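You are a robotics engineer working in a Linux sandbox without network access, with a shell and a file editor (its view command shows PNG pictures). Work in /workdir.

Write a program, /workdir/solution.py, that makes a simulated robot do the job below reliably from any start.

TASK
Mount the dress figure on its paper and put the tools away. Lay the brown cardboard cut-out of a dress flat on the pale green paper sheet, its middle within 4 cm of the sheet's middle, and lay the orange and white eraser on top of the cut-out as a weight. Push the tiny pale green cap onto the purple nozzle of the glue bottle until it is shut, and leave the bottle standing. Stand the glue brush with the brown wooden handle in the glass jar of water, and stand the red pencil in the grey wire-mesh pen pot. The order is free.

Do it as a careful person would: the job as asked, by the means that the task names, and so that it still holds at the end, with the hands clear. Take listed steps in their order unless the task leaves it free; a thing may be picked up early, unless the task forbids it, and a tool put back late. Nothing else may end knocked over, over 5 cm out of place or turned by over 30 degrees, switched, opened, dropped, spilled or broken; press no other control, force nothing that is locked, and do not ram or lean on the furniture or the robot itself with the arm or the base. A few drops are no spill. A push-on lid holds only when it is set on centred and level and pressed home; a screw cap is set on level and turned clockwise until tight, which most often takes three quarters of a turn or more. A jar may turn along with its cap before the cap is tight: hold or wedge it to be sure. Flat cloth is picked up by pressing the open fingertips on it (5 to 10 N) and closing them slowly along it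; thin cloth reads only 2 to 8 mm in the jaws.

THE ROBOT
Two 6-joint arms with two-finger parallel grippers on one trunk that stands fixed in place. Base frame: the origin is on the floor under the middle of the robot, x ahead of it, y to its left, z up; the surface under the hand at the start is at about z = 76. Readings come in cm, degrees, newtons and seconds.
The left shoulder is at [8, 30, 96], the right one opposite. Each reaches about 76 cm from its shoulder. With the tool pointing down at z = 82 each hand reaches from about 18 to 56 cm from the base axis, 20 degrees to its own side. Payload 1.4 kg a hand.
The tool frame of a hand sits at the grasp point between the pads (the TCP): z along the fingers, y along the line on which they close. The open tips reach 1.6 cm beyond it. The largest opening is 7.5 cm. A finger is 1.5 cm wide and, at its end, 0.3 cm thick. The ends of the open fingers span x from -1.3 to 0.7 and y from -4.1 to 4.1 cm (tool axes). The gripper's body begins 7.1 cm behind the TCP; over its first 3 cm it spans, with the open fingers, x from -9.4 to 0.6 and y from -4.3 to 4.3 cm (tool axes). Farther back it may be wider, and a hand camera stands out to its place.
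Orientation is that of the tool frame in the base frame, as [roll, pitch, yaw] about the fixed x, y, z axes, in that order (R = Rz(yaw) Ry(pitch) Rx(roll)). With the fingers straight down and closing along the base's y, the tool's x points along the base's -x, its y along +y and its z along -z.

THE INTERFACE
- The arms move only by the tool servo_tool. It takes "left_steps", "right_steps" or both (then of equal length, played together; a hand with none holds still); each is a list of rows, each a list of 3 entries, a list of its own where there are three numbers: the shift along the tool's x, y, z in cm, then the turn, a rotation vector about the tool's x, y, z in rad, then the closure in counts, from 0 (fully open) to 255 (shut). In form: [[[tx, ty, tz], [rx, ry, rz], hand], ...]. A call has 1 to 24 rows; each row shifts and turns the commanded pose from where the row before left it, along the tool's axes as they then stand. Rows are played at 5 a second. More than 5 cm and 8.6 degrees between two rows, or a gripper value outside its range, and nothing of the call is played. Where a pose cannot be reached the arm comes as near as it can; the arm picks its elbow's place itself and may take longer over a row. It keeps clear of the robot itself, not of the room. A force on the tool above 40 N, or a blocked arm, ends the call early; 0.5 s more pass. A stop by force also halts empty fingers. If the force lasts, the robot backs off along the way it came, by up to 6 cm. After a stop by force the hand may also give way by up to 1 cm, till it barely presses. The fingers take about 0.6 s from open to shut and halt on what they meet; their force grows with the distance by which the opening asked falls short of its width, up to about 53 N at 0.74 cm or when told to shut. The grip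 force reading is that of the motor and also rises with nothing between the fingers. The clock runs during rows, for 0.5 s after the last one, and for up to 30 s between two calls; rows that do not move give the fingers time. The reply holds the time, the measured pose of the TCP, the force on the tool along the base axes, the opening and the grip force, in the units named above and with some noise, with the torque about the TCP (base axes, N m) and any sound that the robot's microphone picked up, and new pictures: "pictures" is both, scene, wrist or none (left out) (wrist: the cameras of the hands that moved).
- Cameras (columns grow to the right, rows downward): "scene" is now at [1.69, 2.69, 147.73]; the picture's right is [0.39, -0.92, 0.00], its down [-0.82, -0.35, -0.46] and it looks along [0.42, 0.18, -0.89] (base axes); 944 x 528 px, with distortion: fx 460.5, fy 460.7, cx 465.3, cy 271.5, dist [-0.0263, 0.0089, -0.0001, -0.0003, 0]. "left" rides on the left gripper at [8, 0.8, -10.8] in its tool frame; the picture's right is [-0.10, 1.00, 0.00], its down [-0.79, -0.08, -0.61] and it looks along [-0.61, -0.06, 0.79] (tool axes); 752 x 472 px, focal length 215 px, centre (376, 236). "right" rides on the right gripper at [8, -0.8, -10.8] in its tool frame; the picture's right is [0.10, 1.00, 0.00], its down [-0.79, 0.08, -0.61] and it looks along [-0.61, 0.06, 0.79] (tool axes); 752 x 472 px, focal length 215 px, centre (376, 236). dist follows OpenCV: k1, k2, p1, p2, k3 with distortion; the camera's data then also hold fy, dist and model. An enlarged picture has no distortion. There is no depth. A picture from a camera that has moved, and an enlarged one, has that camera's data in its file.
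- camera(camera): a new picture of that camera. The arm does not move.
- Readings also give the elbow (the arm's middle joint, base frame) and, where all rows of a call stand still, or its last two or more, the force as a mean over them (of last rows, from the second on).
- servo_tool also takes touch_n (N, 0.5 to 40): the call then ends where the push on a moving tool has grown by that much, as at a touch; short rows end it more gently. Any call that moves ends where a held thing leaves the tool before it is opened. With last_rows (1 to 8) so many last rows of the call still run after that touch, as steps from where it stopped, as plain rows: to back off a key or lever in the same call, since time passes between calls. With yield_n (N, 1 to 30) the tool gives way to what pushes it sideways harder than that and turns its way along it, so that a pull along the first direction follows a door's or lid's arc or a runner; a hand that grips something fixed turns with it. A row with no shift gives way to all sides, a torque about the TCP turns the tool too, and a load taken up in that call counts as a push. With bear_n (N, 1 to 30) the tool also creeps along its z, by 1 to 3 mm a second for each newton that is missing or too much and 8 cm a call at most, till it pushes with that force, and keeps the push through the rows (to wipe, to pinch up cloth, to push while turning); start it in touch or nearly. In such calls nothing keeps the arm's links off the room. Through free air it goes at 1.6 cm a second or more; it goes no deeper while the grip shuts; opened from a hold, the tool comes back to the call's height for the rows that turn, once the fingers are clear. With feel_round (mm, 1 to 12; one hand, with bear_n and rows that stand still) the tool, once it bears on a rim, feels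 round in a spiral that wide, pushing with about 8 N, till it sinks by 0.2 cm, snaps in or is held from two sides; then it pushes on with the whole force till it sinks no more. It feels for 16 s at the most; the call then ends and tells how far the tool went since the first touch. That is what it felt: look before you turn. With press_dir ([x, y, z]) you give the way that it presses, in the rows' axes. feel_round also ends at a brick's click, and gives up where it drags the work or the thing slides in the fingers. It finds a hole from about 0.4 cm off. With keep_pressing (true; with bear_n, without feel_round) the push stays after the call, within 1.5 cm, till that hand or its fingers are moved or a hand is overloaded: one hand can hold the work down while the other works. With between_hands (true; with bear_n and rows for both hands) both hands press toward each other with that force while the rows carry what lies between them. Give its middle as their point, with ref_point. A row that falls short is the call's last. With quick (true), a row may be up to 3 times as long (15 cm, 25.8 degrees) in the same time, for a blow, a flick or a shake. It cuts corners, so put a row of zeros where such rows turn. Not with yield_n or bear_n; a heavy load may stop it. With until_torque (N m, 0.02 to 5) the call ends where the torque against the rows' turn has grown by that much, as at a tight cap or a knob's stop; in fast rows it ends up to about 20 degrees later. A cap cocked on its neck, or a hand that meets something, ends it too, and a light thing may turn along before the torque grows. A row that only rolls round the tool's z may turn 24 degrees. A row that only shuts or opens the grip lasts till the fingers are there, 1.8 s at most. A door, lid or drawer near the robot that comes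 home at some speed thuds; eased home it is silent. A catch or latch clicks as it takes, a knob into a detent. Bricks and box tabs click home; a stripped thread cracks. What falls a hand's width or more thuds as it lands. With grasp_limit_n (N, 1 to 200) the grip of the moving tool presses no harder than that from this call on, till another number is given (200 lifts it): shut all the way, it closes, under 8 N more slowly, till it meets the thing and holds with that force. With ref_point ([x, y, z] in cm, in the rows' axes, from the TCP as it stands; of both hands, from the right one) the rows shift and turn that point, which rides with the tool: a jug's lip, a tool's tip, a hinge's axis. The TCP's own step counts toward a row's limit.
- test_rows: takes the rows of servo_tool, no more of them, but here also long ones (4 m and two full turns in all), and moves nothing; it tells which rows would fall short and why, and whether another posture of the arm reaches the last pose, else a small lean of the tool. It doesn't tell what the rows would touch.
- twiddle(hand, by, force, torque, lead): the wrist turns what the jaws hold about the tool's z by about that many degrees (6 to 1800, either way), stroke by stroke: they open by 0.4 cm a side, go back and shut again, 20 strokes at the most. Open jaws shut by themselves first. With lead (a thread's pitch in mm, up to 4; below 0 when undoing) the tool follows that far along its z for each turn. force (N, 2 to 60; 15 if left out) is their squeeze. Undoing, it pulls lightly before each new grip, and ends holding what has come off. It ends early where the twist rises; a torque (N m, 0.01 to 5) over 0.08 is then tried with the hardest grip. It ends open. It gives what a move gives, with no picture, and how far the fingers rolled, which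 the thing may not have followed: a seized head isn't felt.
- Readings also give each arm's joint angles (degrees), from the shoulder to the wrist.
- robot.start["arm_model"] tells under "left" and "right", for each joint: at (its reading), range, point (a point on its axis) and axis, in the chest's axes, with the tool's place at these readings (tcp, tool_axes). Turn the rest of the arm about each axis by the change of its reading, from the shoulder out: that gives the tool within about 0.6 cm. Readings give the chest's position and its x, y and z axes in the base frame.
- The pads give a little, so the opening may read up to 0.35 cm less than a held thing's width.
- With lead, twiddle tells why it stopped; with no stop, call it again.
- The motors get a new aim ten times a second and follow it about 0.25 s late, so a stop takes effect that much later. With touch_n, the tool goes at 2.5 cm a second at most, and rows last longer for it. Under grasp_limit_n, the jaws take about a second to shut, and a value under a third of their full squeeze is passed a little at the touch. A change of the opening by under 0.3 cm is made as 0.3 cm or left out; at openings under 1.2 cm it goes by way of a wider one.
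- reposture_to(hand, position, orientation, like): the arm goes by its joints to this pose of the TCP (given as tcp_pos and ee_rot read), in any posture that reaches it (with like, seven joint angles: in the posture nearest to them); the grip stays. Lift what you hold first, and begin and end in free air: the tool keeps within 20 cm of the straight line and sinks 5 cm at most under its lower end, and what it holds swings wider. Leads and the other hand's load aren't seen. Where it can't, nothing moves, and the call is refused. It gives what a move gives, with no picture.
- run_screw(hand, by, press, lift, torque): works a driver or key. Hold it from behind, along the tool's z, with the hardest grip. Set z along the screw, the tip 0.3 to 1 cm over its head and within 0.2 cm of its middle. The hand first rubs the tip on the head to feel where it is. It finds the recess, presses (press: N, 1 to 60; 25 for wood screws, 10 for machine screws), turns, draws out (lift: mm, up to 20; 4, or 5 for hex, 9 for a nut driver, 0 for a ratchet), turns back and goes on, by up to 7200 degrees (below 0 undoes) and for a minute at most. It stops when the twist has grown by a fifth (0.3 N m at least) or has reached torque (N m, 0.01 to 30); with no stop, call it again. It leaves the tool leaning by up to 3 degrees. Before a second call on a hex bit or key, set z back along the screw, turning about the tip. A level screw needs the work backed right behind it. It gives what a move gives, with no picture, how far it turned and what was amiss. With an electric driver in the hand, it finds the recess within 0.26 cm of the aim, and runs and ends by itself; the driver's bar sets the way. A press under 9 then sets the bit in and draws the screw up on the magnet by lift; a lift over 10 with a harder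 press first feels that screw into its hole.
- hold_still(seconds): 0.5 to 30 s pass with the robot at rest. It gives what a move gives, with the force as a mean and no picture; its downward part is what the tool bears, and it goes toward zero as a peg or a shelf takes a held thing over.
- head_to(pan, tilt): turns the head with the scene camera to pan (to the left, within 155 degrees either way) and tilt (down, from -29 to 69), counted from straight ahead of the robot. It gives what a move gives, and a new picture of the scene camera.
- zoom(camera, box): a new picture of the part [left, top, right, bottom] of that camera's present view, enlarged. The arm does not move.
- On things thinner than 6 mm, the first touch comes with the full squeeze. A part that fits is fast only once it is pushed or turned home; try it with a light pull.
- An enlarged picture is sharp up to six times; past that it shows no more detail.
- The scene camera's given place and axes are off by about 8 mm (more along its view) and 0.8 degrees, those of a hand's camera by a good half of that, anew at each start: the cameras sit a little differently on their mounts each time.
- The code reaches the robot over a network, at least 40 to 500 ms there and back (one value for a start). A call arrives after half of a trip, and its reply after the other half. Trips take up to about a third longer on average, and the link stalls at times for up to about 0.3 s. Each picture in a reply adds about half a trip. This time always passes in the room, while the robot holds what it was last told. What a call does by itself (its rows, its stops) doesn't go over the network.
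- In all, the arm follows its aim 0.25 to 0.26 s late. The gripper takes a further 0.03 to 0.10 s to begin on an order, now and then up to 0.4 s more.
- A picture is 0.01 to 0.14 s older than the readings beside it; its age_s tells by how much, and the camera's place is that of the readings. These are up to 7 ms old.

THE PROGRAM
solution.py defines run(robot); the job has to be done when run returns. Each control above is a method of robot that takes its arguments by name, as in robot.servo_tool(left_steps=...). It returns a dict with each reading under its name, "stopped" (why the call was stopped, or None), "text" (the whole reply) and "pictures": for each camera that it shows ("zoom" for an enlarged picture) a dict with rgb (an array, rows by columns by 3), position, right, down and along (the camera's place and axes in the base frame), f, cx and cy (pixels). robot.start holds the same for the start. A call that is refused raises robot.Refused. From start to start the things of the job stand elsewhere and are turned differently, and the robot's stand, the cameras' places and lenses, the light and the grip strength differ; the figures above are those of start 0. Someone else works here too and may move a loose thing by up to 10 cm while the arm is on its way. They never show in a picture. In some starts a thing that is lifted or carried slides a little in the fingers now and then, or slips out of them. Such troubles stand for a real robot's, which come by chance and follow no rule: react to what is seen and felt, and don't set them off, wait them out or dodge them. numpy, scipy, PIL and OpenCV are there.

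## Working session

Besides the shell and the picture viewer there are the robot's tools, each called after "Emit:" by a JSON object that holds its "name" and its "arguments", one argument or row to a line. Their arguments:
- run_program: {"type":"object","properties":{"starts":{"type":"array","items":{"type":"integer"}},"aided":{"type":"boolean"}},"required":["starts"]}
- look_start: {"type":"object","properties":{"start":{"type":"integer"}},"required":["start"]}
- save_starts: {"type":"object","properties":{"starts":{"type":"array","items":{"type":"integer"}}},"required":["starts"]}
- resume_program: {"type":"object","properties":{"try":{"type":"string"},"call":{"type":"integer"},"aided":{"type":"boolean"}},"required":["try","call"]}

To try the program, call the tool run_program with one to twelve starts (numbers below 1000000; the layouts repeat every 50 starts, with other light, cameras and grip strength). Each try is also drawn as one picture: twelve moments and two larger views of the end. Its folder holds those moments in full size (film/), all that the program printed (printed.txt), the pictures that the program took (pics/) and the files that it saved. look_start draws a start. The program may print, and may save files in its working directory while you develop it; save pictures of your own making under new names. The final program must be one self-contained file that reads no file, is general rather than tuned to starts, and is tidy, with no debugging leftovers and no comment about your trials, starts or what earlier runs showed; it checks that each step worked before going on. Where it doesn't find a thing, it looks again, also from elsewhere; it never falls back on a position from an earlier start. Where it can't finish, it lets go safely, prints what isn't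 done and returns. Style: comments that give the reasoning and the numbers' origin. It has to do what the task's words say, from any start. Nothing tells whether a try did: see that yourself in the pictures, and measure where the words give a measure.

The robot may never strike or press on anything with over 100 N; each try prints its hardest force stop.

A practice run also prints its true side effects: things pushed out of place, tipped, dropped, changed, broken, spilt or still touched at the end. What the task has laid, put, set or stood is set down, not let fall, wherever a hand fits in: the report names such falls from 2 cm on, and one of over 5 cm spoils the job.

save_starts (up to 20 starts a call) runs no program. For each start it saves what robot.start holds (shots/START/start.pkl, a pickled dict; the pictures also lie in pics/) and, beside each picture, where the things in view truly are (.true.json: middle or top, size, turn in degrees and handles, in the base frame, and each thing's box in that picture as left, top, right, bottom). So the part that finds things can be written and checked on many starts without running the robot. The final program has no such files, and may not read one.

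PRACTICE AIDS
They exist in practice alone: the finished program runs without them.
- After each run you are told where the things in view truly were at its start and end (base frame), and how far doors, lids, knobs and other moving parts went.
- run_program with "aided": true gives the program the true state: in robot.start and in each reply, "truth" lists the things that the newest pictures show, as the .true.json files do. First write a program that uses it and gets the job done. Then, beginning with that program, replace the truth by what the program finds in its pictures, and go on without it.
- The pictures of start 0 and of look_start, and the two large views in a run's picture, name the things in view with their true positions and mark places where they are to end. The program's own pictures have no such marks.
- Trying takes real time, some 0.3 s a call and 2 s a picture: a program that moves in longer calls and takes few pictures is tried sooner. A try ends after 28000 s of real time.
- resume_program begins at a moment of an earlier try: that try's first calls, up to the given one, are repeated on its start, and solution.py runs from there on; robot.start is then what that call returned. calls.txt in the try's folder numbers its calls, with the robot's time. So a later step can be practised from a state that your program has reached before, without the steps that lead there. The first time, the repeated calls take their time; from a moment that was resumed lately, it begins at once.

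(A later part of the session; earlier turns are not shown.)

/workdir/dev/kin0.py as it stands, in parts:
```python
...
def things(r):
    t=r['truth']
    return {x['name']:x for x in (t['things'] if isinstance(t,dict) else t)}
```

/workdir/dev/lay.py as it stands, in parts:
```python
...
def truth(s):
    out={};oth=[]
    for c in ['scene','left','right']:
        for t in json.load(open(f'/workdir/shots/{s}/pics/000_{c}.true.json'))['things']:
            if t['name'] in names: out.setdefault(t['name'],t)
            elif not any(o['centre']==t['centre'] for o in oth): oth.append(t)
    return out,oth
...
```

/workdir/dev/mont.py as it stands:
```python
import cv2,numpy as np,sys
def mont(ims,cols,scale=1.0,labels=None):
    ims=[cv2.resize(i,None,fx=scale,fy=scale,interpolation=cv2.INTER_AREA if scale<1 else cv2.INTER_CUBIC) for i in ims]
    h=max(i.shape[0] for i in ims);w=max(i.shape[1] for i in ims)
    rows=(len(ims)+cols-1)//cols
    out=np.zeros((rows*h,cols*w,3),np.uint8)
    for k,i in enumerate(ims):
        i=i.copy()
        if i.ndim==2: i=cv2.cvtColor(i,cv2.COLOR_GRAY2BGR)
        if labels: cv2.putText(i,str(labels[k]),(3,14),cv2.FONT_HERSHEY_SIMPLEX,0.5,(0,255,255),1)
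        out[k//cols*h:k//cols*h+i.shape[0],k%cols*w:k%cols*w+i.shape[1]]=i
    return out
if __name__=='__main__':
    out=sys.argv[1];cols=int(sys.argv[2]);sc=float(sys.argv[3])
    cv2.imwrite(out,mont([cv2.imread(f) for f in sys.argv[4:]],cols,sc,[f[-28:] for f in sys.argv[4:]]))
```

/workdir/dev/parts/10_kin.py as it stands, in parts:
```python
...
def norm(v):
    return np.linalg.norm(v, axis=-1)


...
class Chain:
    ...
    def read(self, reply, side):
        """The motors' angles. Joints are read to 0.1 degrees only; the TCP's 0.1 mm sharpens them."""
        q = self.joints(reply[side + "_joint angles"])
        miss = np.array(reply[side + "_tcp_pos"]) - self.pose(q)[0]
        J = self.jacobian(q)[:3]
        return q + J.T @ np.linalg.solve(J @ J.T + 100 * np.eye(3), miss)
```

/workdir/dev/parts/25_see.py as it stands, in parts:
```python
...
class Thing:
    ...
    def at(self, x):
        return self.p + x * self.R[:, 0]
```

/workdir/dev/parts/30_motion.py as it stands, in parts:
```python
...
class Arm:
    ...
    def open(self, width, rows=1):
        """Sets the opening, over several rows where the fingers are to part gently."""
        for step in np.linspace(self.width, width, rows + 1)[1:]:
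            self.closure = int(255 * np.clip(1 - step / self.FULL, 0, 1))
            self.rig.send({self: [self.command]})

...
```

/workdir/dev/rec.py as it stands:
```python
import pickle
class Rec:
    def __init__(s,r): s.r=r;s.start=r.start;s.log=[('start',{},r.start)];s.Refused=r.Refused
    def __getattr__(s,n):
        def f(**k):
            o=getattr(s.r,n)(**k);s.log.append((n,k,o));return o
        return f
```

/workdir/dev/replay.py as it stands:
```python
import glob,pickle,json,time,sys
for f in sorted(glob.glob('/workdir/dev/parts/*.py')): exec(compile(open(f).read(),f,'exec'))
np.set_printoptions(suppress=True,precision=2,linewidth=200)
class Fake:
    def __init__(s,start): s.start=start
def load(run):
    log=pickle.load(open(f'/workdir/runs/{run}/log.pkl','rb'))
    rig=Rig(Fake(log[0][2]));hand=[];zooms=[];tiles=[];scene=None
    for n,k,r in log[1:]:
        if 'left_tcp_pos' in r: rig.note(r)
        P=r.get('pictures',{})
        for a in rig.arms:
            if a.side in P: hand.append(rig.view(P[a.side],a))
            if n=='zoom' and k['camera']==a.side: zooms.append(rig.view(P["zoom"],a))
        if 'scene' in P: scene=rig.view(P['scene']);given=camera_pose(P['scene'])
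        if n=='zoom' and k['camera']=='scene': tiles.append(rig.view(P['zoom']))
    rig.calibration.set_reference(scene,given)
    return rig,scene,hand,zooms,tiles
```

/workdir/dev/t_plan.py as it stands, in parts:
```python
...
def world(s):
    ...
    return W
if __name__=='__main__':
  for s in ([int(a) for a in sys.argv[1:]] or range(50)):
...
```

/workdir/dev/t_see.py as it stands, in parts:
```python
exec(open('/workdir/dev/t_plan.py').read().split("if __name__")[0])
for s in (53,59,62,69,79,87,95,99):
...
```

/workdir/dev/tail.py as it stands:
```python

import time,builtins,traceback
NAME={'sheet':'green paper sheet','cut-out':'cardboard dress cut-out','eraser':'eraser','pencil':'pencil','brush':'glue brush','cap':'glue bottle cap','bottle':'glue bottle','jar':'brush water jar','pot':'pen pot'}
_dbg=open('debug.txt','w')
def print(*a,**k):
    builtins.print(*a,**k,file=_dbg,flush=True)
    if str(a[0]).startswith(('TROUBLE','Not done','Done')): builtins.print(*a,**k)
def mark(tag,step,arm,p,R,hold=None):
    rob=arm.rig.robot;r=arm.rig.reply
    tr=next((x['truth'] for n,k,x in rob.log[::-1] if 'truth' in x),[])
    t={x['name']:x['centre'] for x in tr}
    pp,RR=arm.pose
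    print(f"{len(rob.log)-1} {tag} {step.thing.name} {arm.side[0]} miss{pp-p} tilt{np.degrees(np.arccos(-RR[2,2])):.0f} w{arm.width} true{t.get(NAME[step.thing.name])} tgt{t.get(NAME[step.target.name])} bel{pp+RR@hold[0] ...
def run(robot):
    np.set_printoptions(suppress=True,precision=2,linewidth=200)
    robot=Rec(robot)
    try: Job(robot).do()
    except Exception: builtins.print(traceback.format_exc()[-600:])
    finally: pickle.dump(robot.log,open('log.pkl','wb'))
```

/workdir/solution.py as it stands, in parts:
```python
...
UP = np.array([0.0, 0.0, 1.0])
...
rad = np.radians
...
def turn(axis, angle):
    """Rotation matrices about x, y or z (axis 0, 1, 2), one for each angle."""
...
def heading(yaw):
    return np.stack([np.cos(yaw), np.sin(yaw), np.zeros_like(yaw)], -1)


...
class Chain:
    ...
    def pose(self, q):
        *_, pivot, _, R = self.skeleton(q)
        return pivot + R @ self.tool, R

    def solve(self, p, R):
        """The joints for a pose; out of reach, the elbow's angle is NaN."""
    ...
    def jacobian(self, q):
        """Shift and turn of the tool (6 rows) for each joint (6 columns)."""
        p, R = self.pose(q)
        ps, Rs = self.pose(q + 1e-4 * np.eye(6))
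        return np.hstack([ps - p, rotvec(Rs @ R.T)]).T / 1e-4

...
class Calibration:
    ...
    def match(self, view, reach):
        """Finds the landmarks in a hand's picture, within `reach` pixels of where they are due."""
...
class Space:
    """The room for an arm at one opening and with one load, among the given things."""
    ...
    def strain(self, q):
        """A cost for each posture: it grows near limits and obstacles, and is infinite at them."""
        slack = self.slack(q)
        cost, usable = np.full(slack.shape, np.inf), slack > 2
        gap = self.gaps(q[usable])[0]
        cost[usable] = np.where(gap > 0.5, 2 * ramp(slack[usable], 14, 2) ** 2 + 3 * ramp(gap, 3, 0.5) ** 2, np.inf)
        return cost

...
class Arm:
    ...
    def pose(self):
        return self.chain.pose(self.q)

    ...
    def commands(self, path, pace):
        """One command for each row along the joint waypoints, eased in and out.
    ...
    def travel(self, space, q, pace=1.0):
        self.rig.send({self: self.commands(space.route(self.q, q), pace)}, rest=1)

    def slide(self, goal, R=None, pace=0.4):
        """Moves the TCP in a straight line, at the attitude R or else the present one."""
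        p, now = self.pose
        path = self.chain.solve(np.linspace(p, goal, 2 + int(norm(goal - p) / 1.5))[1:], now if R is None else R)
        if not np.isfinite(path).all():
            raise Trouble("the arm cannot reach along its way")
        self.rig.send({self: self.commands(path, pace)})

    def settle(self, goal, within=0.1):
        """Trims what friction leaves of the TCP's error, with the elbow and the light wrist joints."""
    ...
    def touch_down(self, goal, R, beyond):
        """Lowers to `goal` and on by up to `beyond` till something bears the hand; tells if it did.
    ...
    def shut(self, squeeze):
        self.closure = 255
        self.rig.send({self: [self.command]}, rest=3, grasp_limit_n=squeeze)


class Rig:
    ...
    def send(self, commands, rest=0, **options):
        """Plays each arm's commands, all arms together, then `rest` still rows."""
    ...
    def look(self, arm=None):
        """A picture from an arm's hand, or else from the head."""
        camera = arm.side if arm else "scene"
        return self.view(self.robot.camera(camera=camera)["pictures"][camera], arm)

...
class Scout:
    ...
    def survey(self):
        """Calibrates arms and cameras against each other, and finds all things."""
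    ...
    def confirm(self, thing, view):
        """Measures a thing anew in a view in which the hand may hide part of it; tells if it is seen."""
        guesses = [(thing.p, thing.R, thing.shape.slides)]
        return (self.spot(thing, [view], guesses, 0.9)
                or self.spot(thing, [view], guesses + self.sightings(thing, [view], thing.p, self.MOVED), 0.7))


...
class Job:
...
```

```bash
cd /workdir; cat > dev/events.py <<'E'
import pickle,sys,numpy as np,glob
N={'green paper sheet':'sheet','cardboard dress cut-out':'cut','eraser':'eraser','pencil':'pencil','glue brush':'brush','glue bottle cap':'cap','glue bottle':'bottle','brush water jar':'jar','pen pot':'pot'}
def events(run):
    log=pickle.load(open(run+'/log.pkl','rb'));last={};print('==',run)
    for i,(n,k,r) in enumerate(log):
        if 'clock' not in r: continue
        tcp={s:np.array(r[s+'_tcp_pos']) for s in('left','right')}
        if r.get('stopped') or r.get('heard'): print(' ',i,r['clock'],(r.get('stopped') or '')[:70],r.get('heard'),*tcp.values())
        for t in r.get('truth',[]):
            if t['name'] not in N: continue
            c=np.array(t['centre']);nm=N[t['name']]
            if nm in last and np.linalg.norm(c-last[nm][0])>1.0:
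                held=any(np.linalg.norm(c-p)<10 and r[s+'_gripper_force']>3 for s,p in tcp.items())
                if not held and not last[nm][2]: print(' ',last[nm][1],'->',i,r['clock'],nm,last[nm][0],c,t.get('tilt'),'tcp',*tcp.values())
            last[nm]=c,i,any(np.linalg.norm(c-p)<10 and r[s+'_gripper_force']>3 for s,p in tcp.items())
for a in sys.argv[1:]:
    for run in sorted(glob.glob(f'/workdir/runs/{a}*')): events(run)
E
python3 dev/events.py 014; grep -E "brush|jar" runs/014_start107/debug.txt | cut -c1-200;  grep -E "eraser" runs/014_start108/debug.txt| cut -c1-200; grep -E "cut-out|brush" runs/014_start110/debug.txt| cut -c1-200
```

```text
== /workdir/runs/014_start101
  74 143.4  snap [38.16  7.14 88.69] [ 13.96 -60.    99.11]
== /workdir/runs/014_start105
  84 176.7  snap [43.72  3.96 88.58] [ 13.93 -59.94  99.26]
== /workdir/runs/014_start106
  75 153.1  snap [41.99 12.78 88.7 ] [ 14.1  -59.94  99.3 ]
  115 -> 118 229.1 jar [50.9 -1.9 80.4] [48.4 -0.2 81.2] 34 tcp [44.99  3.44 92.6 ] [ 14.06 -60.    99.49]
  119 -> 120 232.3 jar [47.7  0.2 81.2] [50.7 -1.4 80.7] 6 tcp [44.74  3.72 91.11] [ 14.06 -60.    99.49]
  120 -> 121 233.4 brush [49.1  1.5 85.6] [51.3  0.2 84.5] 61 tcp [44.77  3.67 90.99] [ 14.06 -60.    99.49]
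== /workdir/runs/014_start107
  57 107.7  snap [43.05  9.28 89.09] [ 13.84 -59.78  99.75]
  99 -> 102 183.2 jar [47.9 -1.8 80.4] [48.6  1.3 81.2] 36 tcp [54.49  7.39 92.63] [ 13.82 -59.78  99.71]
  103 -> 104 186.4 jar [48.8  2.2 81.2] [50.1  3.7 80.5] 69 tcp [54.46  7.52 90.8 ] [ 13.82 -59.78  99.7 ]
== /workdir/runs/014_start108
  58 114.7  snap [50.26 16.08 88.77] [ 13.95 -59.73  99.03]
== /workdir/runs/014_start109
  83 165.2  snap [38.87  7.15 88.89] [ 13.89 -59.82  99.09]
== /workdir/runs/014_start110
  21 57.3 stopped in row 3 (right hand): the held thing left the tool; the comma None [13.99 59.65 99.12] [ 39.65 -17.81  79.9 ]
  68 131.2  snap [13.98 59.64 99.13] [38.28 -7.52 88.54]
  112 198.0 stopped in row 1 (left hand): the force on the tool passed its limit a None [35.16 34.74 77.44] [ 13.8  -59.64  99.14]
== /workdir/runs/014_start111
  85 171.9  snap [13.91 59.37 99.26] [46.54 -5.8  88.36]
  94 -> 95 191.4 pencil [52.5 18.1 76.4] [46.3 24.5 76.4] 125 tcp [47.27 14.84 83.44] [ 14.19 -59.93  99.03]
   spot brush 11 3 0.98 [47.19 29.38 76.6 ]
   spot jar 11 3 0.54 [47.37 -1.65 76.  ]
   spot brush 1 1 0.91 [46.94 29.12 76.6 ]
89 hover brush l miss[0.33 0.07 5.07] tilt20 w3.21 true[47.7, 28.6, 76.6] tgt[47.9, -1.8, 80.4] bel[46.94 29.12 76.6 ] [47.37 -1.65 76.  ]
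93 down brush l miss[-0.35  0.11 -0.29] tilt20 w3.21 true[47.7, 28.6, 76.6] tgt[47.9, -1.8, 80.4] bel[46.94 29.12 76.6 ] [47.37 -1.65 76.  ]
94 shut brush l miss[ 0.39  0.06 -0.27] tilt21 w0.61 true[48.1, 28.5, 76.6] tgt[47.9, -1.8, 80.4] bel[46.94 29.12 76.6 ] [47.37 -1.65 76.  ]
96 lifted brush l miss[-0.25 -0.03  4.9 ] tilt20 w0.61 true[47.4, 28.6, 81.4] tgt[47.9, -1.8, 80.4] bel[46.5  28.86 81.7 ] [47.37 -1.65 76.  ]
   spot jar 1 1 0.28 [47.5  -2.55 76.  ]
   spot jar 1 4 0.61 [52.77  7.55 76.  ]
101 over brush l miss[-5.54 -9.08 10.26] tilt51 w0.61 true[49.2, -1.5, 95.4] tgt[47.9, -1.8, 80.4] bel[48.61 -0.75 96.01] [52.77  7.55 76.  ]
106 placed brush l miss[-0.13 -0.08 -1.17] tilt51 w0.61 true[53.3, 6.8, 85.1] tgt[50.2, 3.8, 80.5] bel[54.04  8.21 84.58] [52.77  7.55 76.  ]
110 left brush l miss[-3.12 -1.67  1.49] tilt51 w3.21 true[53.4, 6.8, 85.0] tgt[50.3, 3.7, 80.4] bel[50.98  6.68 87.24] [52.77  7.55 76.  ]
   spot eraser 11 3 0.67 [63.1  -0.48 76.6 ]
   spot eraser 1 1 0.22 [63.67 -0.13 76.6 ]
   spot eraser 1 1 0.22 [63.67 -0.13 76.6 ]
TROUBLE lay the eraser on the cut-out the eraser is not where it was
   spot cut-out 11 3 0.96 [ 40.4  -19.59  76.  ]
   spot brush 11 3 0.98 [40.31 37.69 76.6 ]
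   spot cut-out 1 1 0.77 [ 40.4  -19.36  76.  ]
13 hover cut-out r miss[-0.03 -0.23  4.96] tilt20 w5.6 true[40.0, -20.0, 76.2] tgt[24.0, -17.0, 76.2] bel[ 40.4  -19.36  76.  ] [ 24.41 -16.81  76.  ]
19 down cut-out r miss[-0.01 -0.02 -0.04] tilt20 w5.6 true[40.0, -20.0, 76.2] tgt[24.0, -17.0, 76.2] bel[ 40.4  -19.36  76.  ] [ 24.41 -16.81  76.  ]
20 shut cut-out r miss[-0.11  0.01 -0.02] tilt20 w2.86 true[39.9, -20.1, 76.2] tgt[24.0, -17.0, 76.2] bel[ 40.4  -19.36  76.  ] [ 24.41 -16.81  76.  ]
TROUBLE lay the cut-out on the sheet stopped in row 3 (right hand): the held thing left the tool; the commanded pose is now the measured one
   spot cut-out 1 1 0.71 [ 40.36 -19.89  76.  ]
   spot brush 1 1 0.8 [40.84 37.81 76.6 ]
105 hover brush l miss[-0.85 -0.29  4.4 ] tilt39 w3.22 true[40.3, 37.1, 76.6] tgt[55.6, -9.4, 80.4] bel[40.84 37.81 76.6 ] [55.67 -8.93 76.  ]
111 down brush l miss[-0.44 -0.08 -0.02] tilt40 w3.22 true[40.3, 37.1, 76.6] tgt[55.6, -9.4, 80.4] bel[40.84 37.81 76.6 ] [55.67 -8.93 76.  ]
TROUBLE stand the brush in the jar stopped in row 1 (left hand): the force on the tool passed its limit at 40 N (the readings are from after the stop); the commanded pose is now the measured one
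```

```bash
cd /workdir; grep -E "brush|jar" runs/014_start106/debug.txt | cut -c1-200; grep -E "pencil" runs/014_start111/debug.txt | cut -c1-200; cat > dev/calls.py <<'E'
import pickle,sys,numpy as np,glob
run=glob.glob(f'/workdir/runs/{sys.argv[1]}*')[0];log=pickle.load(open(run+'/log.pkl','rb'));a,b=int(sys.argv[2]),int(sys.argv[3]);nm=sys.argv[4:] 
for i in range(a,min(b+1,len(log))):
    n,k,r=log[i]
    if 'clock' not in r: print(i,n);continue
    s='left' if 'left_steps' in k or k.get('camera')=='left' else 'right'
    t=[(x['centre'],x.get('yaw'),x.get('tilt')) for x in r.get('truth',[]) if any(m==x['name'][-len(m):] for m in nm)]
    print(i,n[:5],s[0],len(k.get(s+'_steps',[])),r['clock'],r[s+'_tcp_pos'],r[s+'_ee_rot'],'F',r[s+'_wrist_force'],'w',r[s+'_width'],r[s+'_gripper_force'],t,(r.get('stopped') or '')[:40],r.get('heard',''))
E
python3 dev/calls.py 014_start111 92 100 pencil;  python3 dev/calls.py 014_start110 104 113 brush; python3 dev/calls.py 014_start110 18 21 cut-out; python3 - <<'E'
import pickle
log=pickle.load(open('/workdir/runs/014_start110/log.pkl','rb'));print(log[111][2]['left_joint angles'])
E
ls runs/014_start108/pics/*png | xargs -n1 basename | tr '\n' ' '
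```

```text
   spot brush 11 3 0.98 [39.97 38.62 76.6 ]
   spot jar 11 3 0.58 [50.22 -1.73 76.  ]
   spot brush 1 1 0.93 [40.06 38.66 76.6 ]
104 hover brush l miss[-0.14  0.12  5.03] tilt20 w3.16 true[40.4, 38.6, 76.6] tgt[50.9, -1.9, 80.4] bel[40.06 38.66 76.6 ] [50.22 -1.73 76.  ]
110 down brush l miss[-0.15 -0.08 -0.05] tilt20 w3.16 true[40.4, 38.6, 76.6] tgt[50.9, -1.9, 80.4] bel[40.06 38.66 76.6 ] [50.22 -1.73 76.  ]
111 shut brush l miss[ 0.04 -0.   -0.07] tilt20 w0.62 true[40.4, 38.6, 76.6] tgt[50.9, -1.9, 80.4] bel[40.06 38.66 76.6 ] [50.22 -1.73 76.  ]
113 lifted brush l miss[-0.09 -0.06  4.97] tilt20 w0.62 true[40.2, 38.5, 81.4] tgt[50.9, -1.9, 80.4] bel[39.93 38.61 81.62] [50.22 -1.73 76.  ]
   spot jar 1 1 0.22 [50.77 -1.55 76.  ]
   spot jar 1 4 0.51 [45.95  1.75 76.  ]
117 over brush l miss[ 4.13 -3.57 10.36] tilt61 w0.62 true[50.5, 0.0, 95.8] tgt[50.9, -1.9, 80.4] bel[49.89 -0.27 96.11] [45.95  1.75 76.  ]
119 placed brush l miss[ 0.27 -0.37  0.36] tilt62 w0.62 true[47.0, 3.2, 86.1] tgt[47.7, 0.2, 81.2] bel[46.26  2.79 86.18] [45.95  1.75 76.  ]
123 left brush l miss[-2.93 -1.88  2.46] tilt61 w3.22 true[51.3, 0.2, 84.5] tgt[50.8, -1.9, 80.4] bel[42.83  1.47 88.2 ] [45.95  1.75 76.  ]
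   spot pencil 11 3 0.98 [51.97 18.47 76.4 ]
   spot pencil 1 1 0.0 None
   spot pencil 1 4 1.0 [45.78 24.78 76.4 ]
   spot pencil 1 1 0.95 [45.31 24.91 76.4 ]
99 hover pencil l miss[ 0.41 -0.26  4.66] tilt10 w3.16 true[46.3, 24.5, 76.4] tgt[60.2, 4.5, 80.9] bel[45.31 24.91 76.4 ] [59.85  4.8  76.  ]
104 down pencil l miss[0.02 0.06 0.06] tilt10 w3.16 true[46.3, 24.5, 76.4] tgt[60.2, 4.5, 80.9] bel[45.31 24.91 76.4 ] [59.85  4.8  76.  ]
105 shut pencil l miss[-0.07  0.12  0.06] tilt10 w0.56 true[46.2, 24.8, 76.4] tgt[60.2, 4.5, 80.9] bel[45.31 24.91 76.4 ] [59.85  4.8  76.  ]
107 lifted pencil l miss[-0.35  0.03  4.78] tilt10 w0.56 true[46.0, 24.8, 80.9] tgt[60.2, 4.5, 80.9] bel[44.97 24.94 81.17] [59.85  4.8  76.  ]
115 over pencil l miss[-0.15 -0.02 10.86] tilt63 w0.56 true[60.5, 3.1, 96.3] tgt[60.2, 4.5, 80.9] bel[60.09  3.51 96.22] [59.85  4.8  76.  ]
119 placed pencil l miss[ 0.2  -0.14 -0.53] tilt63 w0.56 true[60.9, 3.2, 85.0] tgt[60.2, 4.5, 80.9] bel[60.6   3.42 84.84] [59.85  4.8  76.  ]
123 left pencil l miss[-1.09  3.15  1.92] tilt62 w3.16 true[60.7, 3.1, 83.5] tgt[60.2, 4.5, 80.9] bel[59.21  6.75 87.29] [59.85  4.8  76.  ]
92 camera
93 servo r 22 184.6 [14.19, -59.95, 99.03] [-179.9, 0.2, 105.0] F [1.2, -2.6, 0.4] w 3.56 0.1 [([52.5, 18.1, 76.4], -156.0, 0)]  
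94 servo l 1 185.8 [13.91, 59.36, 99.27] [-179.8, -0.4, -104.7] F [0.3, -0.9, -0.6] w 3.16 0.0 [([52.5, 18.1, 76.4], -156.0, 0)]  
95 servo l 22 191.4 [47.27, 14.84, 83.44] [-173.6, 32.8, -150.0] F [0.3, 0.8, 2.1] w 3.16 0.1 [([46.3, 24.5, 76.4], -158.0, 125)]  
96 camera
97 servo l 1 193.1 [47.26, 14.84, 83.42] [-173.6, 32.8, -150.0] F [0.2, 0.6, 2.4] w 3.16 0.1 [([46.3, 24.5, 76.4], -158.0, 126)]  
98 servo l 16 197.5 [51.49, 25.77, 82.1] [-178.8, -5.7, -156.6] F [-12.6, 0.1, -1.1] w 3.16 0.0 [([46.3, 24.5, 76.4], -158.0, 126)]  
99 camera
100 servo l 5 199.7 [50.81, 26.16, 78.4] [-179.2, -6.0, -155.8] F [10.3, 0.5, -1.3] w 3.16 0.1 [([46.3, 24.5, 76.4], -158.0, 126)]  
104 servo l 17 189.1 [34.72, 34.46, 81.74] [-174.4, 38.2, -151.2] F [-2.4, -0.4, 3.4] w 3.22 0.1 [([40.3, 37.1, 76.6], 24.0, 1)]  
105 camera
106 servo l 6 191.2 [34.82, 34.55, 78.29] [-174.5, 37.9, -151.6] F [0.3, -1.8, -0.2] w 3.22 0.0 [([40.3, 37.1, 76.6], 24.0, 1)]  
107 servo l 1 192.0 [35.33, 34.71, 78.43] [-174.4, 38.8, -151.4] F [-3.2, -1.0, 1.6] w 3.22 0.1 [([40.3, 37.1, 76.6], 24.0, 1)]  
108 servo l 1 192.9 [35.65, 34.72, 78.58] [-174.1, 39.4, -151.4] F [-1.3, -0.1, 0.2] w 3.22 0.2 [([40.3, 37.1, 76.6], 24.0, 1)]  
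109 servo l 1 194.0 [35.9, 34.84, 78.73] [-173.9, 40.2, -151.1] F [-0.5, -1.8, -0.7] w 3.22 0.0 [([40.3, 37.1, 76.6], 24.0, 1)]  
110 servo l 1 194.8 [35.41, 34.79, 78.49] [-174.0, 40.1, -151.2] F [0.6, 0.3, -1.0] w 3.22 0.0 [([40.3, 37.1, 76.6], 24.0, 1)]  
111 servo l 8 197.1 [35.11, 34.67, 77.34] [-174.6, 39.3, -151.4] F [-11.3, -2.1, 23.9] w 3.22 0.1 [([40.3, 37.1, 76.6], 24.0, 1)]  
112 servo l 4 198.0 [35.16, 34.74, 77.44] [-174.8, 39.6, -151.5] F [-0.8, -0.2, 2.0] w 2.78 0.0 [([40.3, 37.1, 76.6], 24.0, 1)] stopped in row 1 (left hand): the force  
113 servo l 1 199.0 [35.16, 34.72, 77.44] [-174.6, 39.5, -151.5] F [-1.2, -0.8, 1.0] w 4.98 0.2 [([40.3, 37.1, 76.6], 24.0, 1)]  
18 servo r 1 49.9 [39.67, -17.75, 79.01] [175.9, 18.5, -94.4] F [0.8, -0.9, -0.9] w 5.6 0.0 [([40.0, -20.0, 76.2], 0.0, 0)]  
19 servo r 7 52.0 [39.69, -17.8, 77.5] [176.2, 19.0, -94.4] F [0.8, -0.2, 5.8] w 5.6 0.1 [([40.0, -20.0, 76.2], 0.0, 0)]  
20 servo r 4 55.3 [39.59, -17.77, 77.53] [175.9, 19.2, -94.5] F [-1.0, 0.2, 4.9] w 2.86 8.1 [([39.9, -20.1, 76.2], 1.0, 0)]  
21 servo r 6 57.3 [39.65, -17.81, 79.9] [176.2, 18.7, -94.1] F [-0.7, -1.5, -0.3] w 0.78 0.0 [([39.9, -20.2, 76.2], 1.0, 0)] stopped in row 3 (right hand): the held  
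[-6.9, 12.1, 0.0, 158.0, -29.0, 98.4, 16.8]
000_left.png 000_right.png 000_scene.png 002_left.png 002_right.png 003_left.png 003_right.png 005_left.png 005_right.png 006_left.png 006_right.png 008_left.png 008_right.png 009_left.png 009_right.png 013_scene.png 019_right.png 030_right.png 034_right.png 035_scene.png 043_right.png 047_right.png 055_left.png 061_left.png 064_left.png 065_scene.png 066_zoom.png 068_left.png 069_zoom.png 071_left.png 072_zoom.png 076_left.png 077_zoom.png 081_left.png 087_left.png 098_left.png 103_left.png 104_scene.png 113_left.png 117_left.png 128_left.png 132_left.png 133_scene.png 140_left.png 
```

```bash
cd /workdir; grep -hE "(shut|lifted) cut-out" runs/014*/debug.txt | cut -c1-90; python3 dev/mont.py /tmp/m.png 3 0.8 runs/014_start108/pics/047_right.png runs/014_start110/pics/019_right.png runs/014_start106/pics/$(ls runs/014_start106/pics | grep left.png | tail -2 | head -1) $(for s in 101 105 106; do ls runs/014_start$s/pics/*scene.png | tail -1; done)
```

```text
19 shut cut-out r miss[ 0.   -0.04 -0.01] tilt10 w3.02 true[44.9, -15.1, 76.2] tgt[29.0, -
21 lifted cut-out r miss[-0.13 -0.15  4.62] tilt10 w3.02 true[44.8, -15.2, 80.8] tgt[29.0,
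20 shut cut-out r miss[0.29 0.11 0.22] tilt11 w3.04 true[58.6, -20.4, 76.2] tgt[29.0, -12.
22 lifted cut-out r miss[-0.1  -0.05  4.74] tilt10 w3.04 true[58.1, -20.4, 80.5] tgt[29.0,
16 shut cut-out r miss[0.07 0.04 0.02] tilt0 w3.04 true[52.2, -18.2, 76.2] tgt[29.0, -12.0
18 lifted cut-out r miss[-0.1  -0.1   4.62] tilt1 w3.04 true[52.0, -18.2, 80.1] tgt[29.0, 
17 shut cut-out r miss[-0.1   0.07  0.16] tilt1 w3.06 true[46.7, -14.6, 76.2] tgt[29.0, -1
19 lifted cut-out r miss[-0.22 -0.14  4.79] tilt0 w3.06 true[46.6, -14.8, 80.7] tgt[29.0, 
20 shut cut-out r miss[0.34 0.19 0.28] tilt41 w2.7 true[60.9, -13.5, 76.2] tgt[34.0, -7.0,
22 lifted cut-out r miss[ 0.05 -0.05  4.63] tilt40 w2.7 true[60.5, -13.7, 80.5] tgt[34.0, 
20 shut cut-out r miss[-0.09  0.04  0.13] tilt0 w3.02 true[42.2, -10.6, 76.2] tgt[24.0, -1
22 lifted cut-out r miss[-0.13 -0.15  4.73] tilt1 w3.02 true[42.1, -10.7, 80.7] tgt[24.0, 
20 shut cut-out r miss[-0.11  0.01 -0.02] tilt20 w2.86 true[39.9, -20.1, 76.2] tgt[24.0, -
18 shut cut-out r miss[-0.05 -0.03  0.17] tilt1 w3.04 true[44.7, -28.9, 76.2] tgt[29.0, -1
20 lifted cut-out r miss[-0.21 -0.08  4.89] tilt0 w3.04 true[44.5, -28.9, 80.8] tgt[29.0, 
```

View /tmp/m.png

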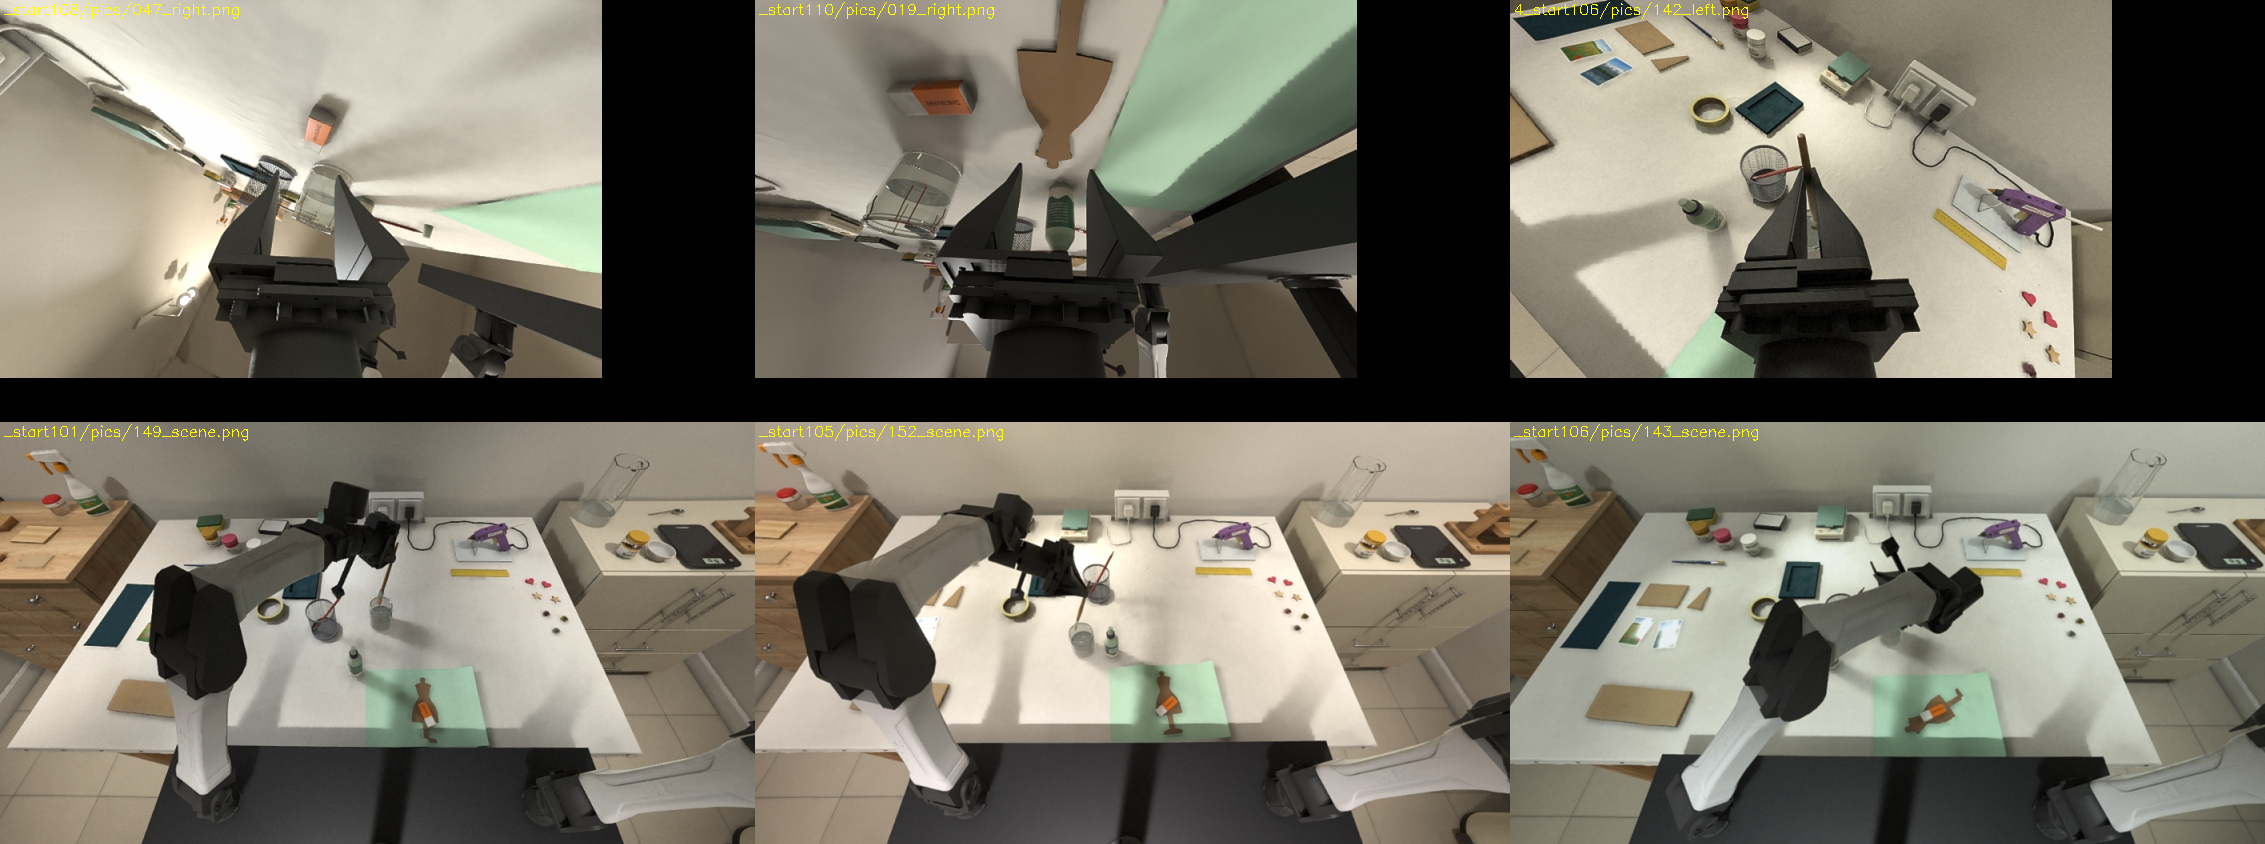

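```bash
cd /workdir
cat > dev/topmap.py <<'E'
exec(open('/workdir/dev/t_plan.py').read().split("if __name__")[0])
from mont import mont
def draw(s):
    W=world(s);im=np.full((420,480,3),255,np.uint8);P=lambda p:(int(240-p[1]*4.5),int(420-p[0]*4.5))
    for y in(30,-30):
        for r in(60,68,75): cv2.circle(im,P((6,y)),int(r*4.5),(220,220,220),1)
    cv2.rectangle(im,P((15,43)),P((0,-43)),(0,0,0),-1)
    for n,t in W.items():
        if t.p is None: continue
        c={'sheet':(120,220,120),'cut-out':(60,110,160),'eraser':(0,120,255),'pencil':(0,0,220),'brush':(80,160,200),'cap':(0,160,0),'bottle':(150,0,150),'jar':(220,150,0),'pot':(100,100,100)}[n]
        if t.shape.flat: cv2.polylines(im,[np.array([P(q) for q in t.p+t.shape.edges[0].points@t.R.T])],True,c,2)
        elif n in('pencil','brush'): cv2.line(im,P(t.at(-9)),P(t.at(9)),c,3)
        else: cv2.circle(im,P(t.p),int(t.shape.bulk[0][2]*4.5),c,2)
        if n=='eraser': cv2.line(im,P(t.at(2)),P(t.at(4.2)),(180,180,180),9)
    for o in truth(s)[1]: cv2.circle(im,P(o['centre']),4,(0,0,0),1);cv2.putText(im,o['name'][:9],P(o['centre']),0,.35,(0,0,0))
    cv2.putText(im,str(s),(5,25),0,.9,(0,0,255),2);return im
cv2.imwrite('/tmp/m.png',mont([draw(int(a)) for a in sys.argv[1:]],4))
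E
python3 dev/topmap.py 0 7 8 19 33 34 38 42 6 18 27 29
```

```text
(no output)
```

View /tmp/m.png

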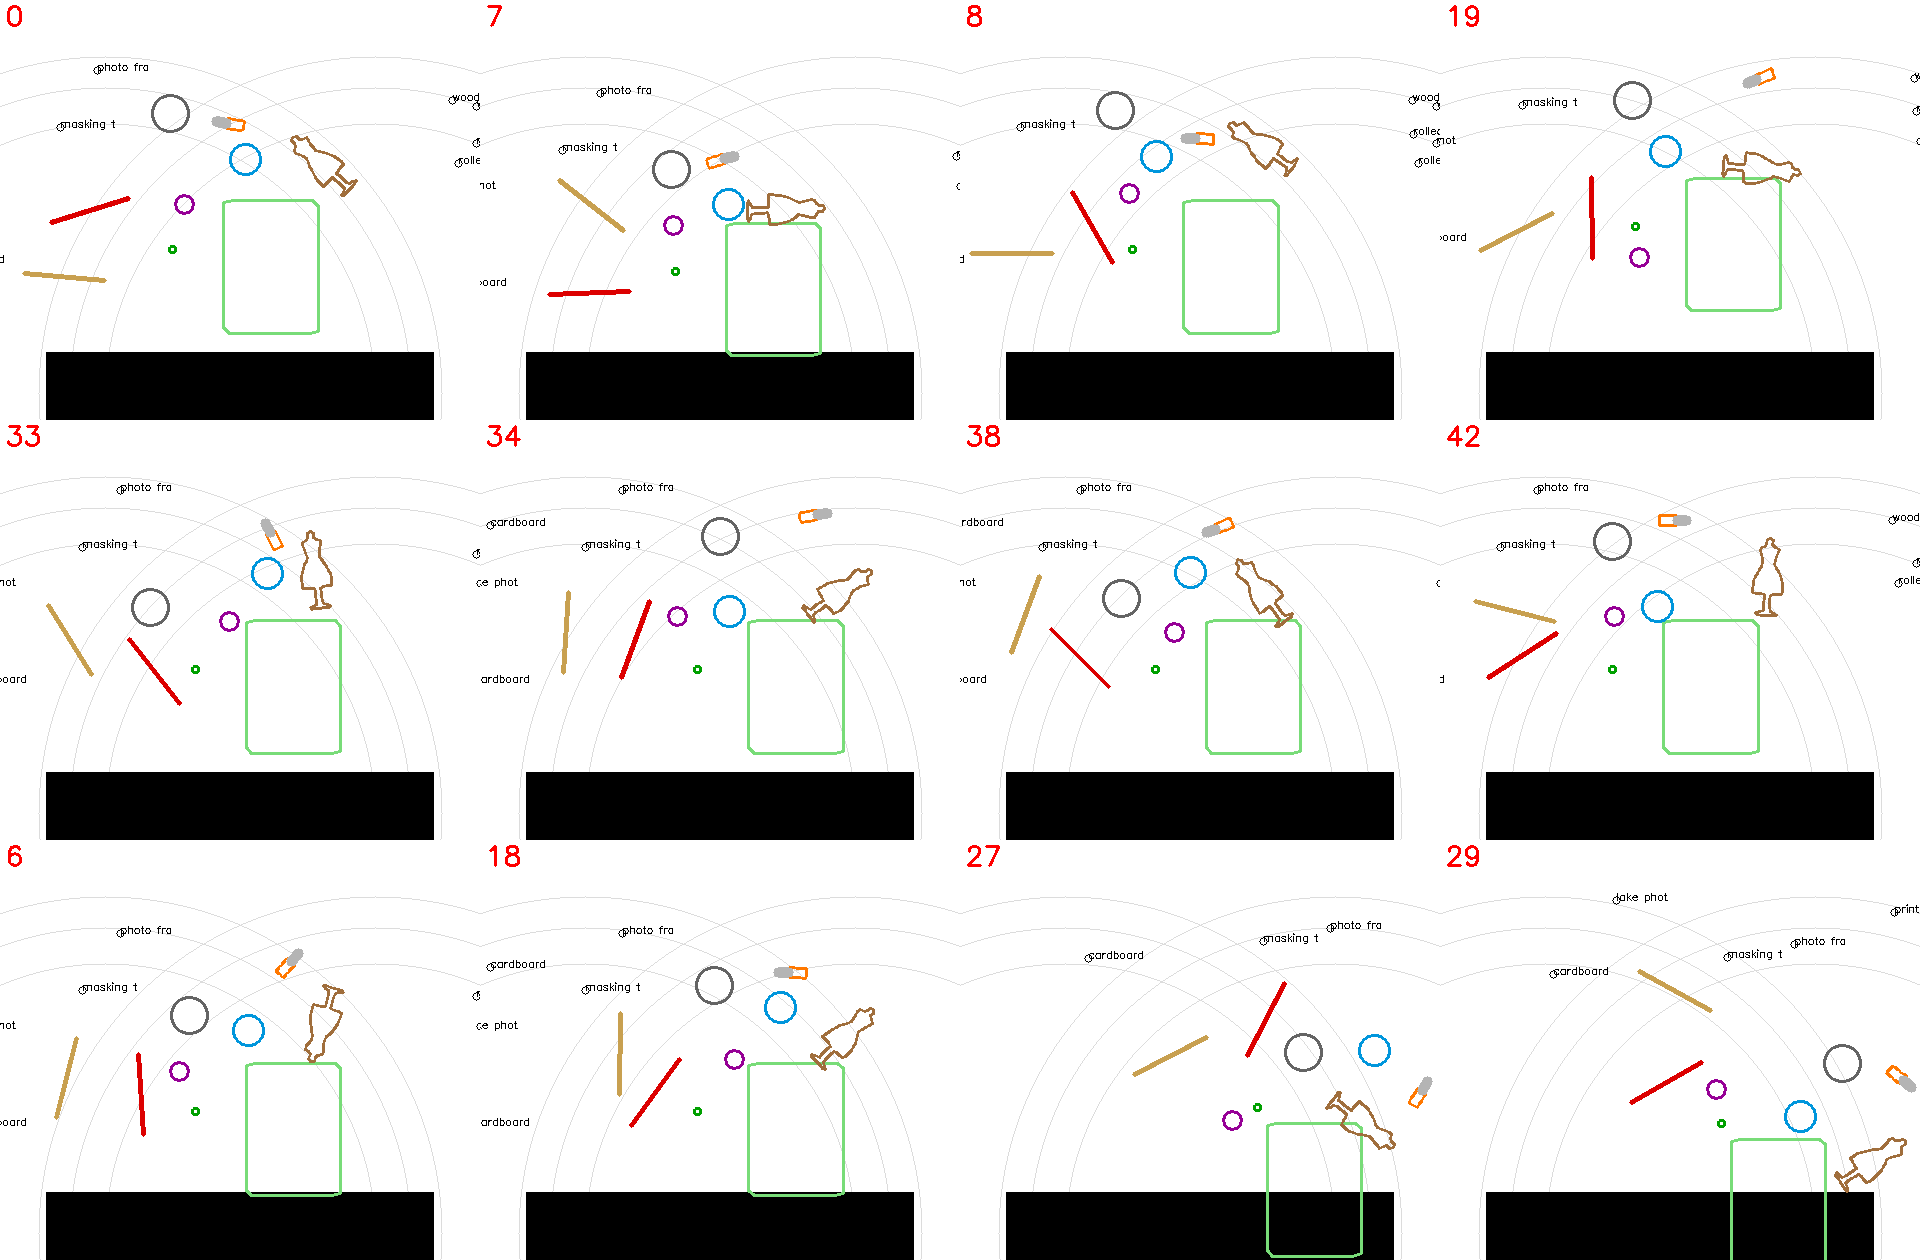

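```bash
cd /workdir; cat > dev/errs.py <<'E'
import re,sys,glob,numpy as np
np.set_printoptions(precision=1,suppress=True,sign=' ',floatmode='fixed')
for run in sorted(glob.glob(f'/workdir/runs/{sys.argv[1]}*')):
    o={}
    for l in open(run+'/debug.txt'):
        m=re.match(r'\d+ (\w+) (\S+) .*true(\[.*?\]) tgt(\[.*?\]|None) bel\[(.*?)\] \[(.*?)\]',l)
        if m and m[1] in('lifted','over'): o.setdefault(m[2][:3],[]).append(np.array(eval(m[3]))-np.array(m[5].split(),float))
    print(run[-6:],' '.join(f'{k}{v[-1]-v[-2]}' for k,v in o.items() if len(v)>1))
E
python3 dev/errs.py 014
cat > dev/e7.py <<'E'

def run(robot):
    np.set_printoptions(suppress=True,precision=2,linewidth=200)
    robot=Rec(robot);job=Job(robot);job.scout.survey();arm=job.rig.arms[1];er=job.scout.things['eraser']
    def tr(): return [(t['centre'],t['yaw']) for t in robot.log[-1][2]['truth'] if t['name']=='eraser']
    arm.shut(20)
    for tilt,spin,F in ((58,90,3),(35,0,3),(10,0,5)):
        az=np.arctan2(*(er.p-arm.chain.base)[1::-1]);out=heading(az)
        best=None
        for sp in (spin,-spin):
            R=turn(2,az)@turn(1,np.pi-rad(tilt))@turn(2,rad(sp))
            tips=np.array([[x,y,1.6] for x in(-.7,.65) for y in(-.3,.3)])@R.T
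            low=tips[tips[:,2]<tips[:,2].min()+.05].mean(0)
            p=er.p+0.6*UP-low
            space=Space(arm,[t for t in job.things if t is not er],0)
            c=space.strain(arm.chain.solve(p[None],R))[0]
            if best is None or c<best[0]: best=c,p,R
        c,p,R=best;builtins.print(tilt,c,p)
        arm.travel(space,arm.chain.solve(p+4*UP,R));job.rig.look(arm)
        arm.slide(p+1*UP,R);arm.settle(p+UP);builtins.print(arm.touch_down(p,R,1.2),arm.pose[0]-p,tr())
        p=arm.pose[0]
        path=arm.chain.solve(np.linspace(p,p-8*out,13)[1:],R)
        cmd=arm.commands(path,0.15)
        lead=arm.chain.jacobian(arm.q)[:3].T@(-F*UP-F*.7*out)/arm.STIFFNESS
        job.rig.send({arm:[c+lead for c in cmd]});builtins.print(arm.pose[0]-p,tr(),job.rig.reply['right_wrist_force'])
        arm.slide(arm.pose[0]+5*UP,R);v=job.rig.look(arm);job.scout.confirm(er,v);builtins.print(er.p,tr())
E
cat dev/parts/*.py dev/rec.py dev/tail.py dev/e7.py > solution.py
```

```text
art101 cut[-0.3  0.2  0.0] era[-1.2  1.1 -0.1] cap[-0.0 -0.2 -0.1] pen[-0.1  0.3 -0.2] bru[-0.5 -0.1  0.1]
art105 cut[-0.1  0.2  0.0] era[-1.1  0.7  0.1] cap[-0.2 -0.3  0.0] pen[ 0.7 -0.2 -1.1] bru[-0.3  0.1 -0.1]
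art106 cut[-0.0 -0.4 -0.3] era[-1.4  2.3 -0.1] cap[-0.1 -0.3  0.2] pen[ 0.3  0.5 -0.6] bru[ 0.3  0.4 -0.1]
art107 cut[-0.3 -0.3 -0.1] cap[-0.1 -0.6  0.0] pen[-0.2 -0.8 -0.3] bru[-0.3 -0.5 -0.3]
art108 cut[ 0.8  0.0  0.2] cap[-0.2 -0.2  0.0] pen[-0.3 -0.2  0.1] bru[-0.3  0.1 -0.2]
art109 cut[ 0.1 -0.0  0.1] era[-0.7  1.0  0.1] cap[-0.0  0.1  0.1] pen[-0.1  1.0 -0.7] bru[-0.0  0.6 -0.0]
art110 era[-1.2  1.4  0.0] cap[-0.5  0.3  0.2] pen[-0.8  0.1 -0.1]
art111 cut[-0.2  0.1  0.1] era[-0.2  0.3  0.2] cap[-0.1 -0.0  0.1] pen[-0.6 -0.3  0.3] bru[-0.6 -0.0 -0.4]
```

Emit:
{"name": "run_program", "arguments": {
  "starts": [19],
  "aided": true
}}

```text
start 19: the program crashed; ended at 91 s after 31 calls; force stops 0; side effects: none; picture: runs/015_start19/film.png
truly, at the start (base frame, cm): cardboard dress cut-out middle [55.7, -18.2, 76.2], turned 175.0 degrees; green paper sheet middle [39.0, -12.0, 76.2], its own corners [[28.1, 2.6, 76.1], [28.9, -27.0, 77.0], [49.9, -26.3, 77.4], [49.1, 3.1, 76.1]], 100% lying open; eraser middle [75.9, -17.8, 76.6], turned 111.0 degrees; glue bottle middle [36.1, 9.0, 82.4], turned -140.0 degrees; glue brush middle [41.8, 36.4, 76.6], turned 117.0 degrees; brush water jar middle [59.7, 3.2, 80.4], turned -74.0 degrees; pencil middle [45.2, 19.5, 76.4], turned -179.0 degrees; pen pot middle [70.9, 10.5, 80.9], turned -146.0 degrees; glue bottle cap middle [43.0, 10.0, 77.1], turned -90.0 degrees; cardboard base middle [39.9, 59.8, 76.5], turned 0.0 degrees; masking tape roll middle [70.0, 35.0, 76.9], turned -90.0 degrees; rolled paper rose middle [62.0, -53.5, 76.6], turned -90.0 degrees; rolled paper rose middle [68.5, -52.5, 76.6], turned -90.0 degrees; rolled paper rose middle [66.5, -57.5, 76.6], turned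 -90.0 degrees; lake photo middle [61.5, 61.5, 76.1], its own corners [[56.3, 64.1, 76.0], [57.1, 57.7, 76.0], [66.7, 58.9, 76.0], [65.9, 65.3, 76.0]], 100% lying open; wooden star middle [76.0, -52.2, 76.2], turned -80.0 degrees
truly, at the end (base frame, cm): cardboard dress cut-out middle [55.7, -18.2, 76.2], turned 175.0 degrees; green paper sheet middle [39.0, -12.0, 76.2], its own corners [[28.1, 2.6, 76.1], [28.9, -27.0, 77.0], [49.9, -26.3, 77.4], [49.1, 3.1, 76.1]], 100% lying open; eraser middle [60.9, -19.9, 76.6], turned 92.0 degrees; glue bottle middle [36.1, 9.0, 82.4], turned -140.0 degrees; glue brush middle [41.8, 36.4, 76.6], turned 117.0 degrees; brush water jar middle [59.7, 3.2, 80.4], turned -74.0 degrees; pencil middle [45.2, 19.5, 76.4], turned -179.0 degrees; pen pot middle [70.9, 10.5, 80.9], turned -146.0 degrees; ruler middle [86.5, -35.0, 76.1], turned -91.0 degrees; cardboard base middle [39.9, 59.8, 76.5], turned 0.0 degrees; wooden star middle [76.0, -52.2, 76.2], turned -80.0 degrees; glue bottle cap middle [43.0, 10.0, 77.1], turned -90.0 degrees; wooden heart middle [82.3, -51.6, 76.2], turned -70.0 degrees; wooden star middle [74.6, -57.6, 76.2], turned -50.0 degrees; glue gun stand middle [98.0, -34.9, 78.6], turned to 0.2 degrees (shut 0.0, open 95.0); wooden heart middle [80.8, -56.4, 76.2], turned -125.0 degrees
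truly, parts that move: glue gun stand turns from 0 (shut) to 95 (open) degrees: 0.2 at the start, 0.2 to 0.2 on the way, 0.2 at the end; glue gun trigger slides from 0 (shut) to 11 (open) mm: -0 at the start, -0 to -0 on the way, -0 at the end
58 0.28714677108261866 [ 74.69 -19.88  78.3 ]
True [ 0.22 -0.    0.03] [([76.0, -17.8, 76.6], 111.0)]
[-8.08 -0.93 -0.25] [([68.3, -18.6, 76.6], 100.0)] [2.7, -0.1, 1.8]
[ 68.32 -20.55  76.6 ] [([68.3, -18.7, 76.6], 100.0)]
35 0.5654902117943293 [ 67.94 -20.61  78.88]
True [ 0.15  0.01 -0.03] [([68.4, -18.6, 76.6], 100.0)]
[-8.   -1.38 -0.18] [([61.0, -19.8, 76.6], 92.0)] [7.1, 1.4, 2.0]
[ 60.92 -21.88  76.6 ] [([60.9, -19.9, 76.6], 92.0)]
10 inf [ 61.28 -21.82  78.89]
Traceback (most recent call last):
  File "solution.py", line 1260, in run
    arm.travel(space,arm.chain.solve(p+4*UP,R));job.rig.look(arm)
    ~~~~~~~~~~^^^^^^^^^^^^^^^^^^^^^^^^^^^^^^^^^
  File "solution.py", line 780, in travel
    self.rig.send({self: self.commands(space.route(self.q, q), pace)}, rest=1)
                                       ~~~~~~~~~~~^^^^^^^^^^^
  File "solution.py", line 698, in route
    raise Trouble("there is no clear way")
<run_path>.Trouble: there is no clear way
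```

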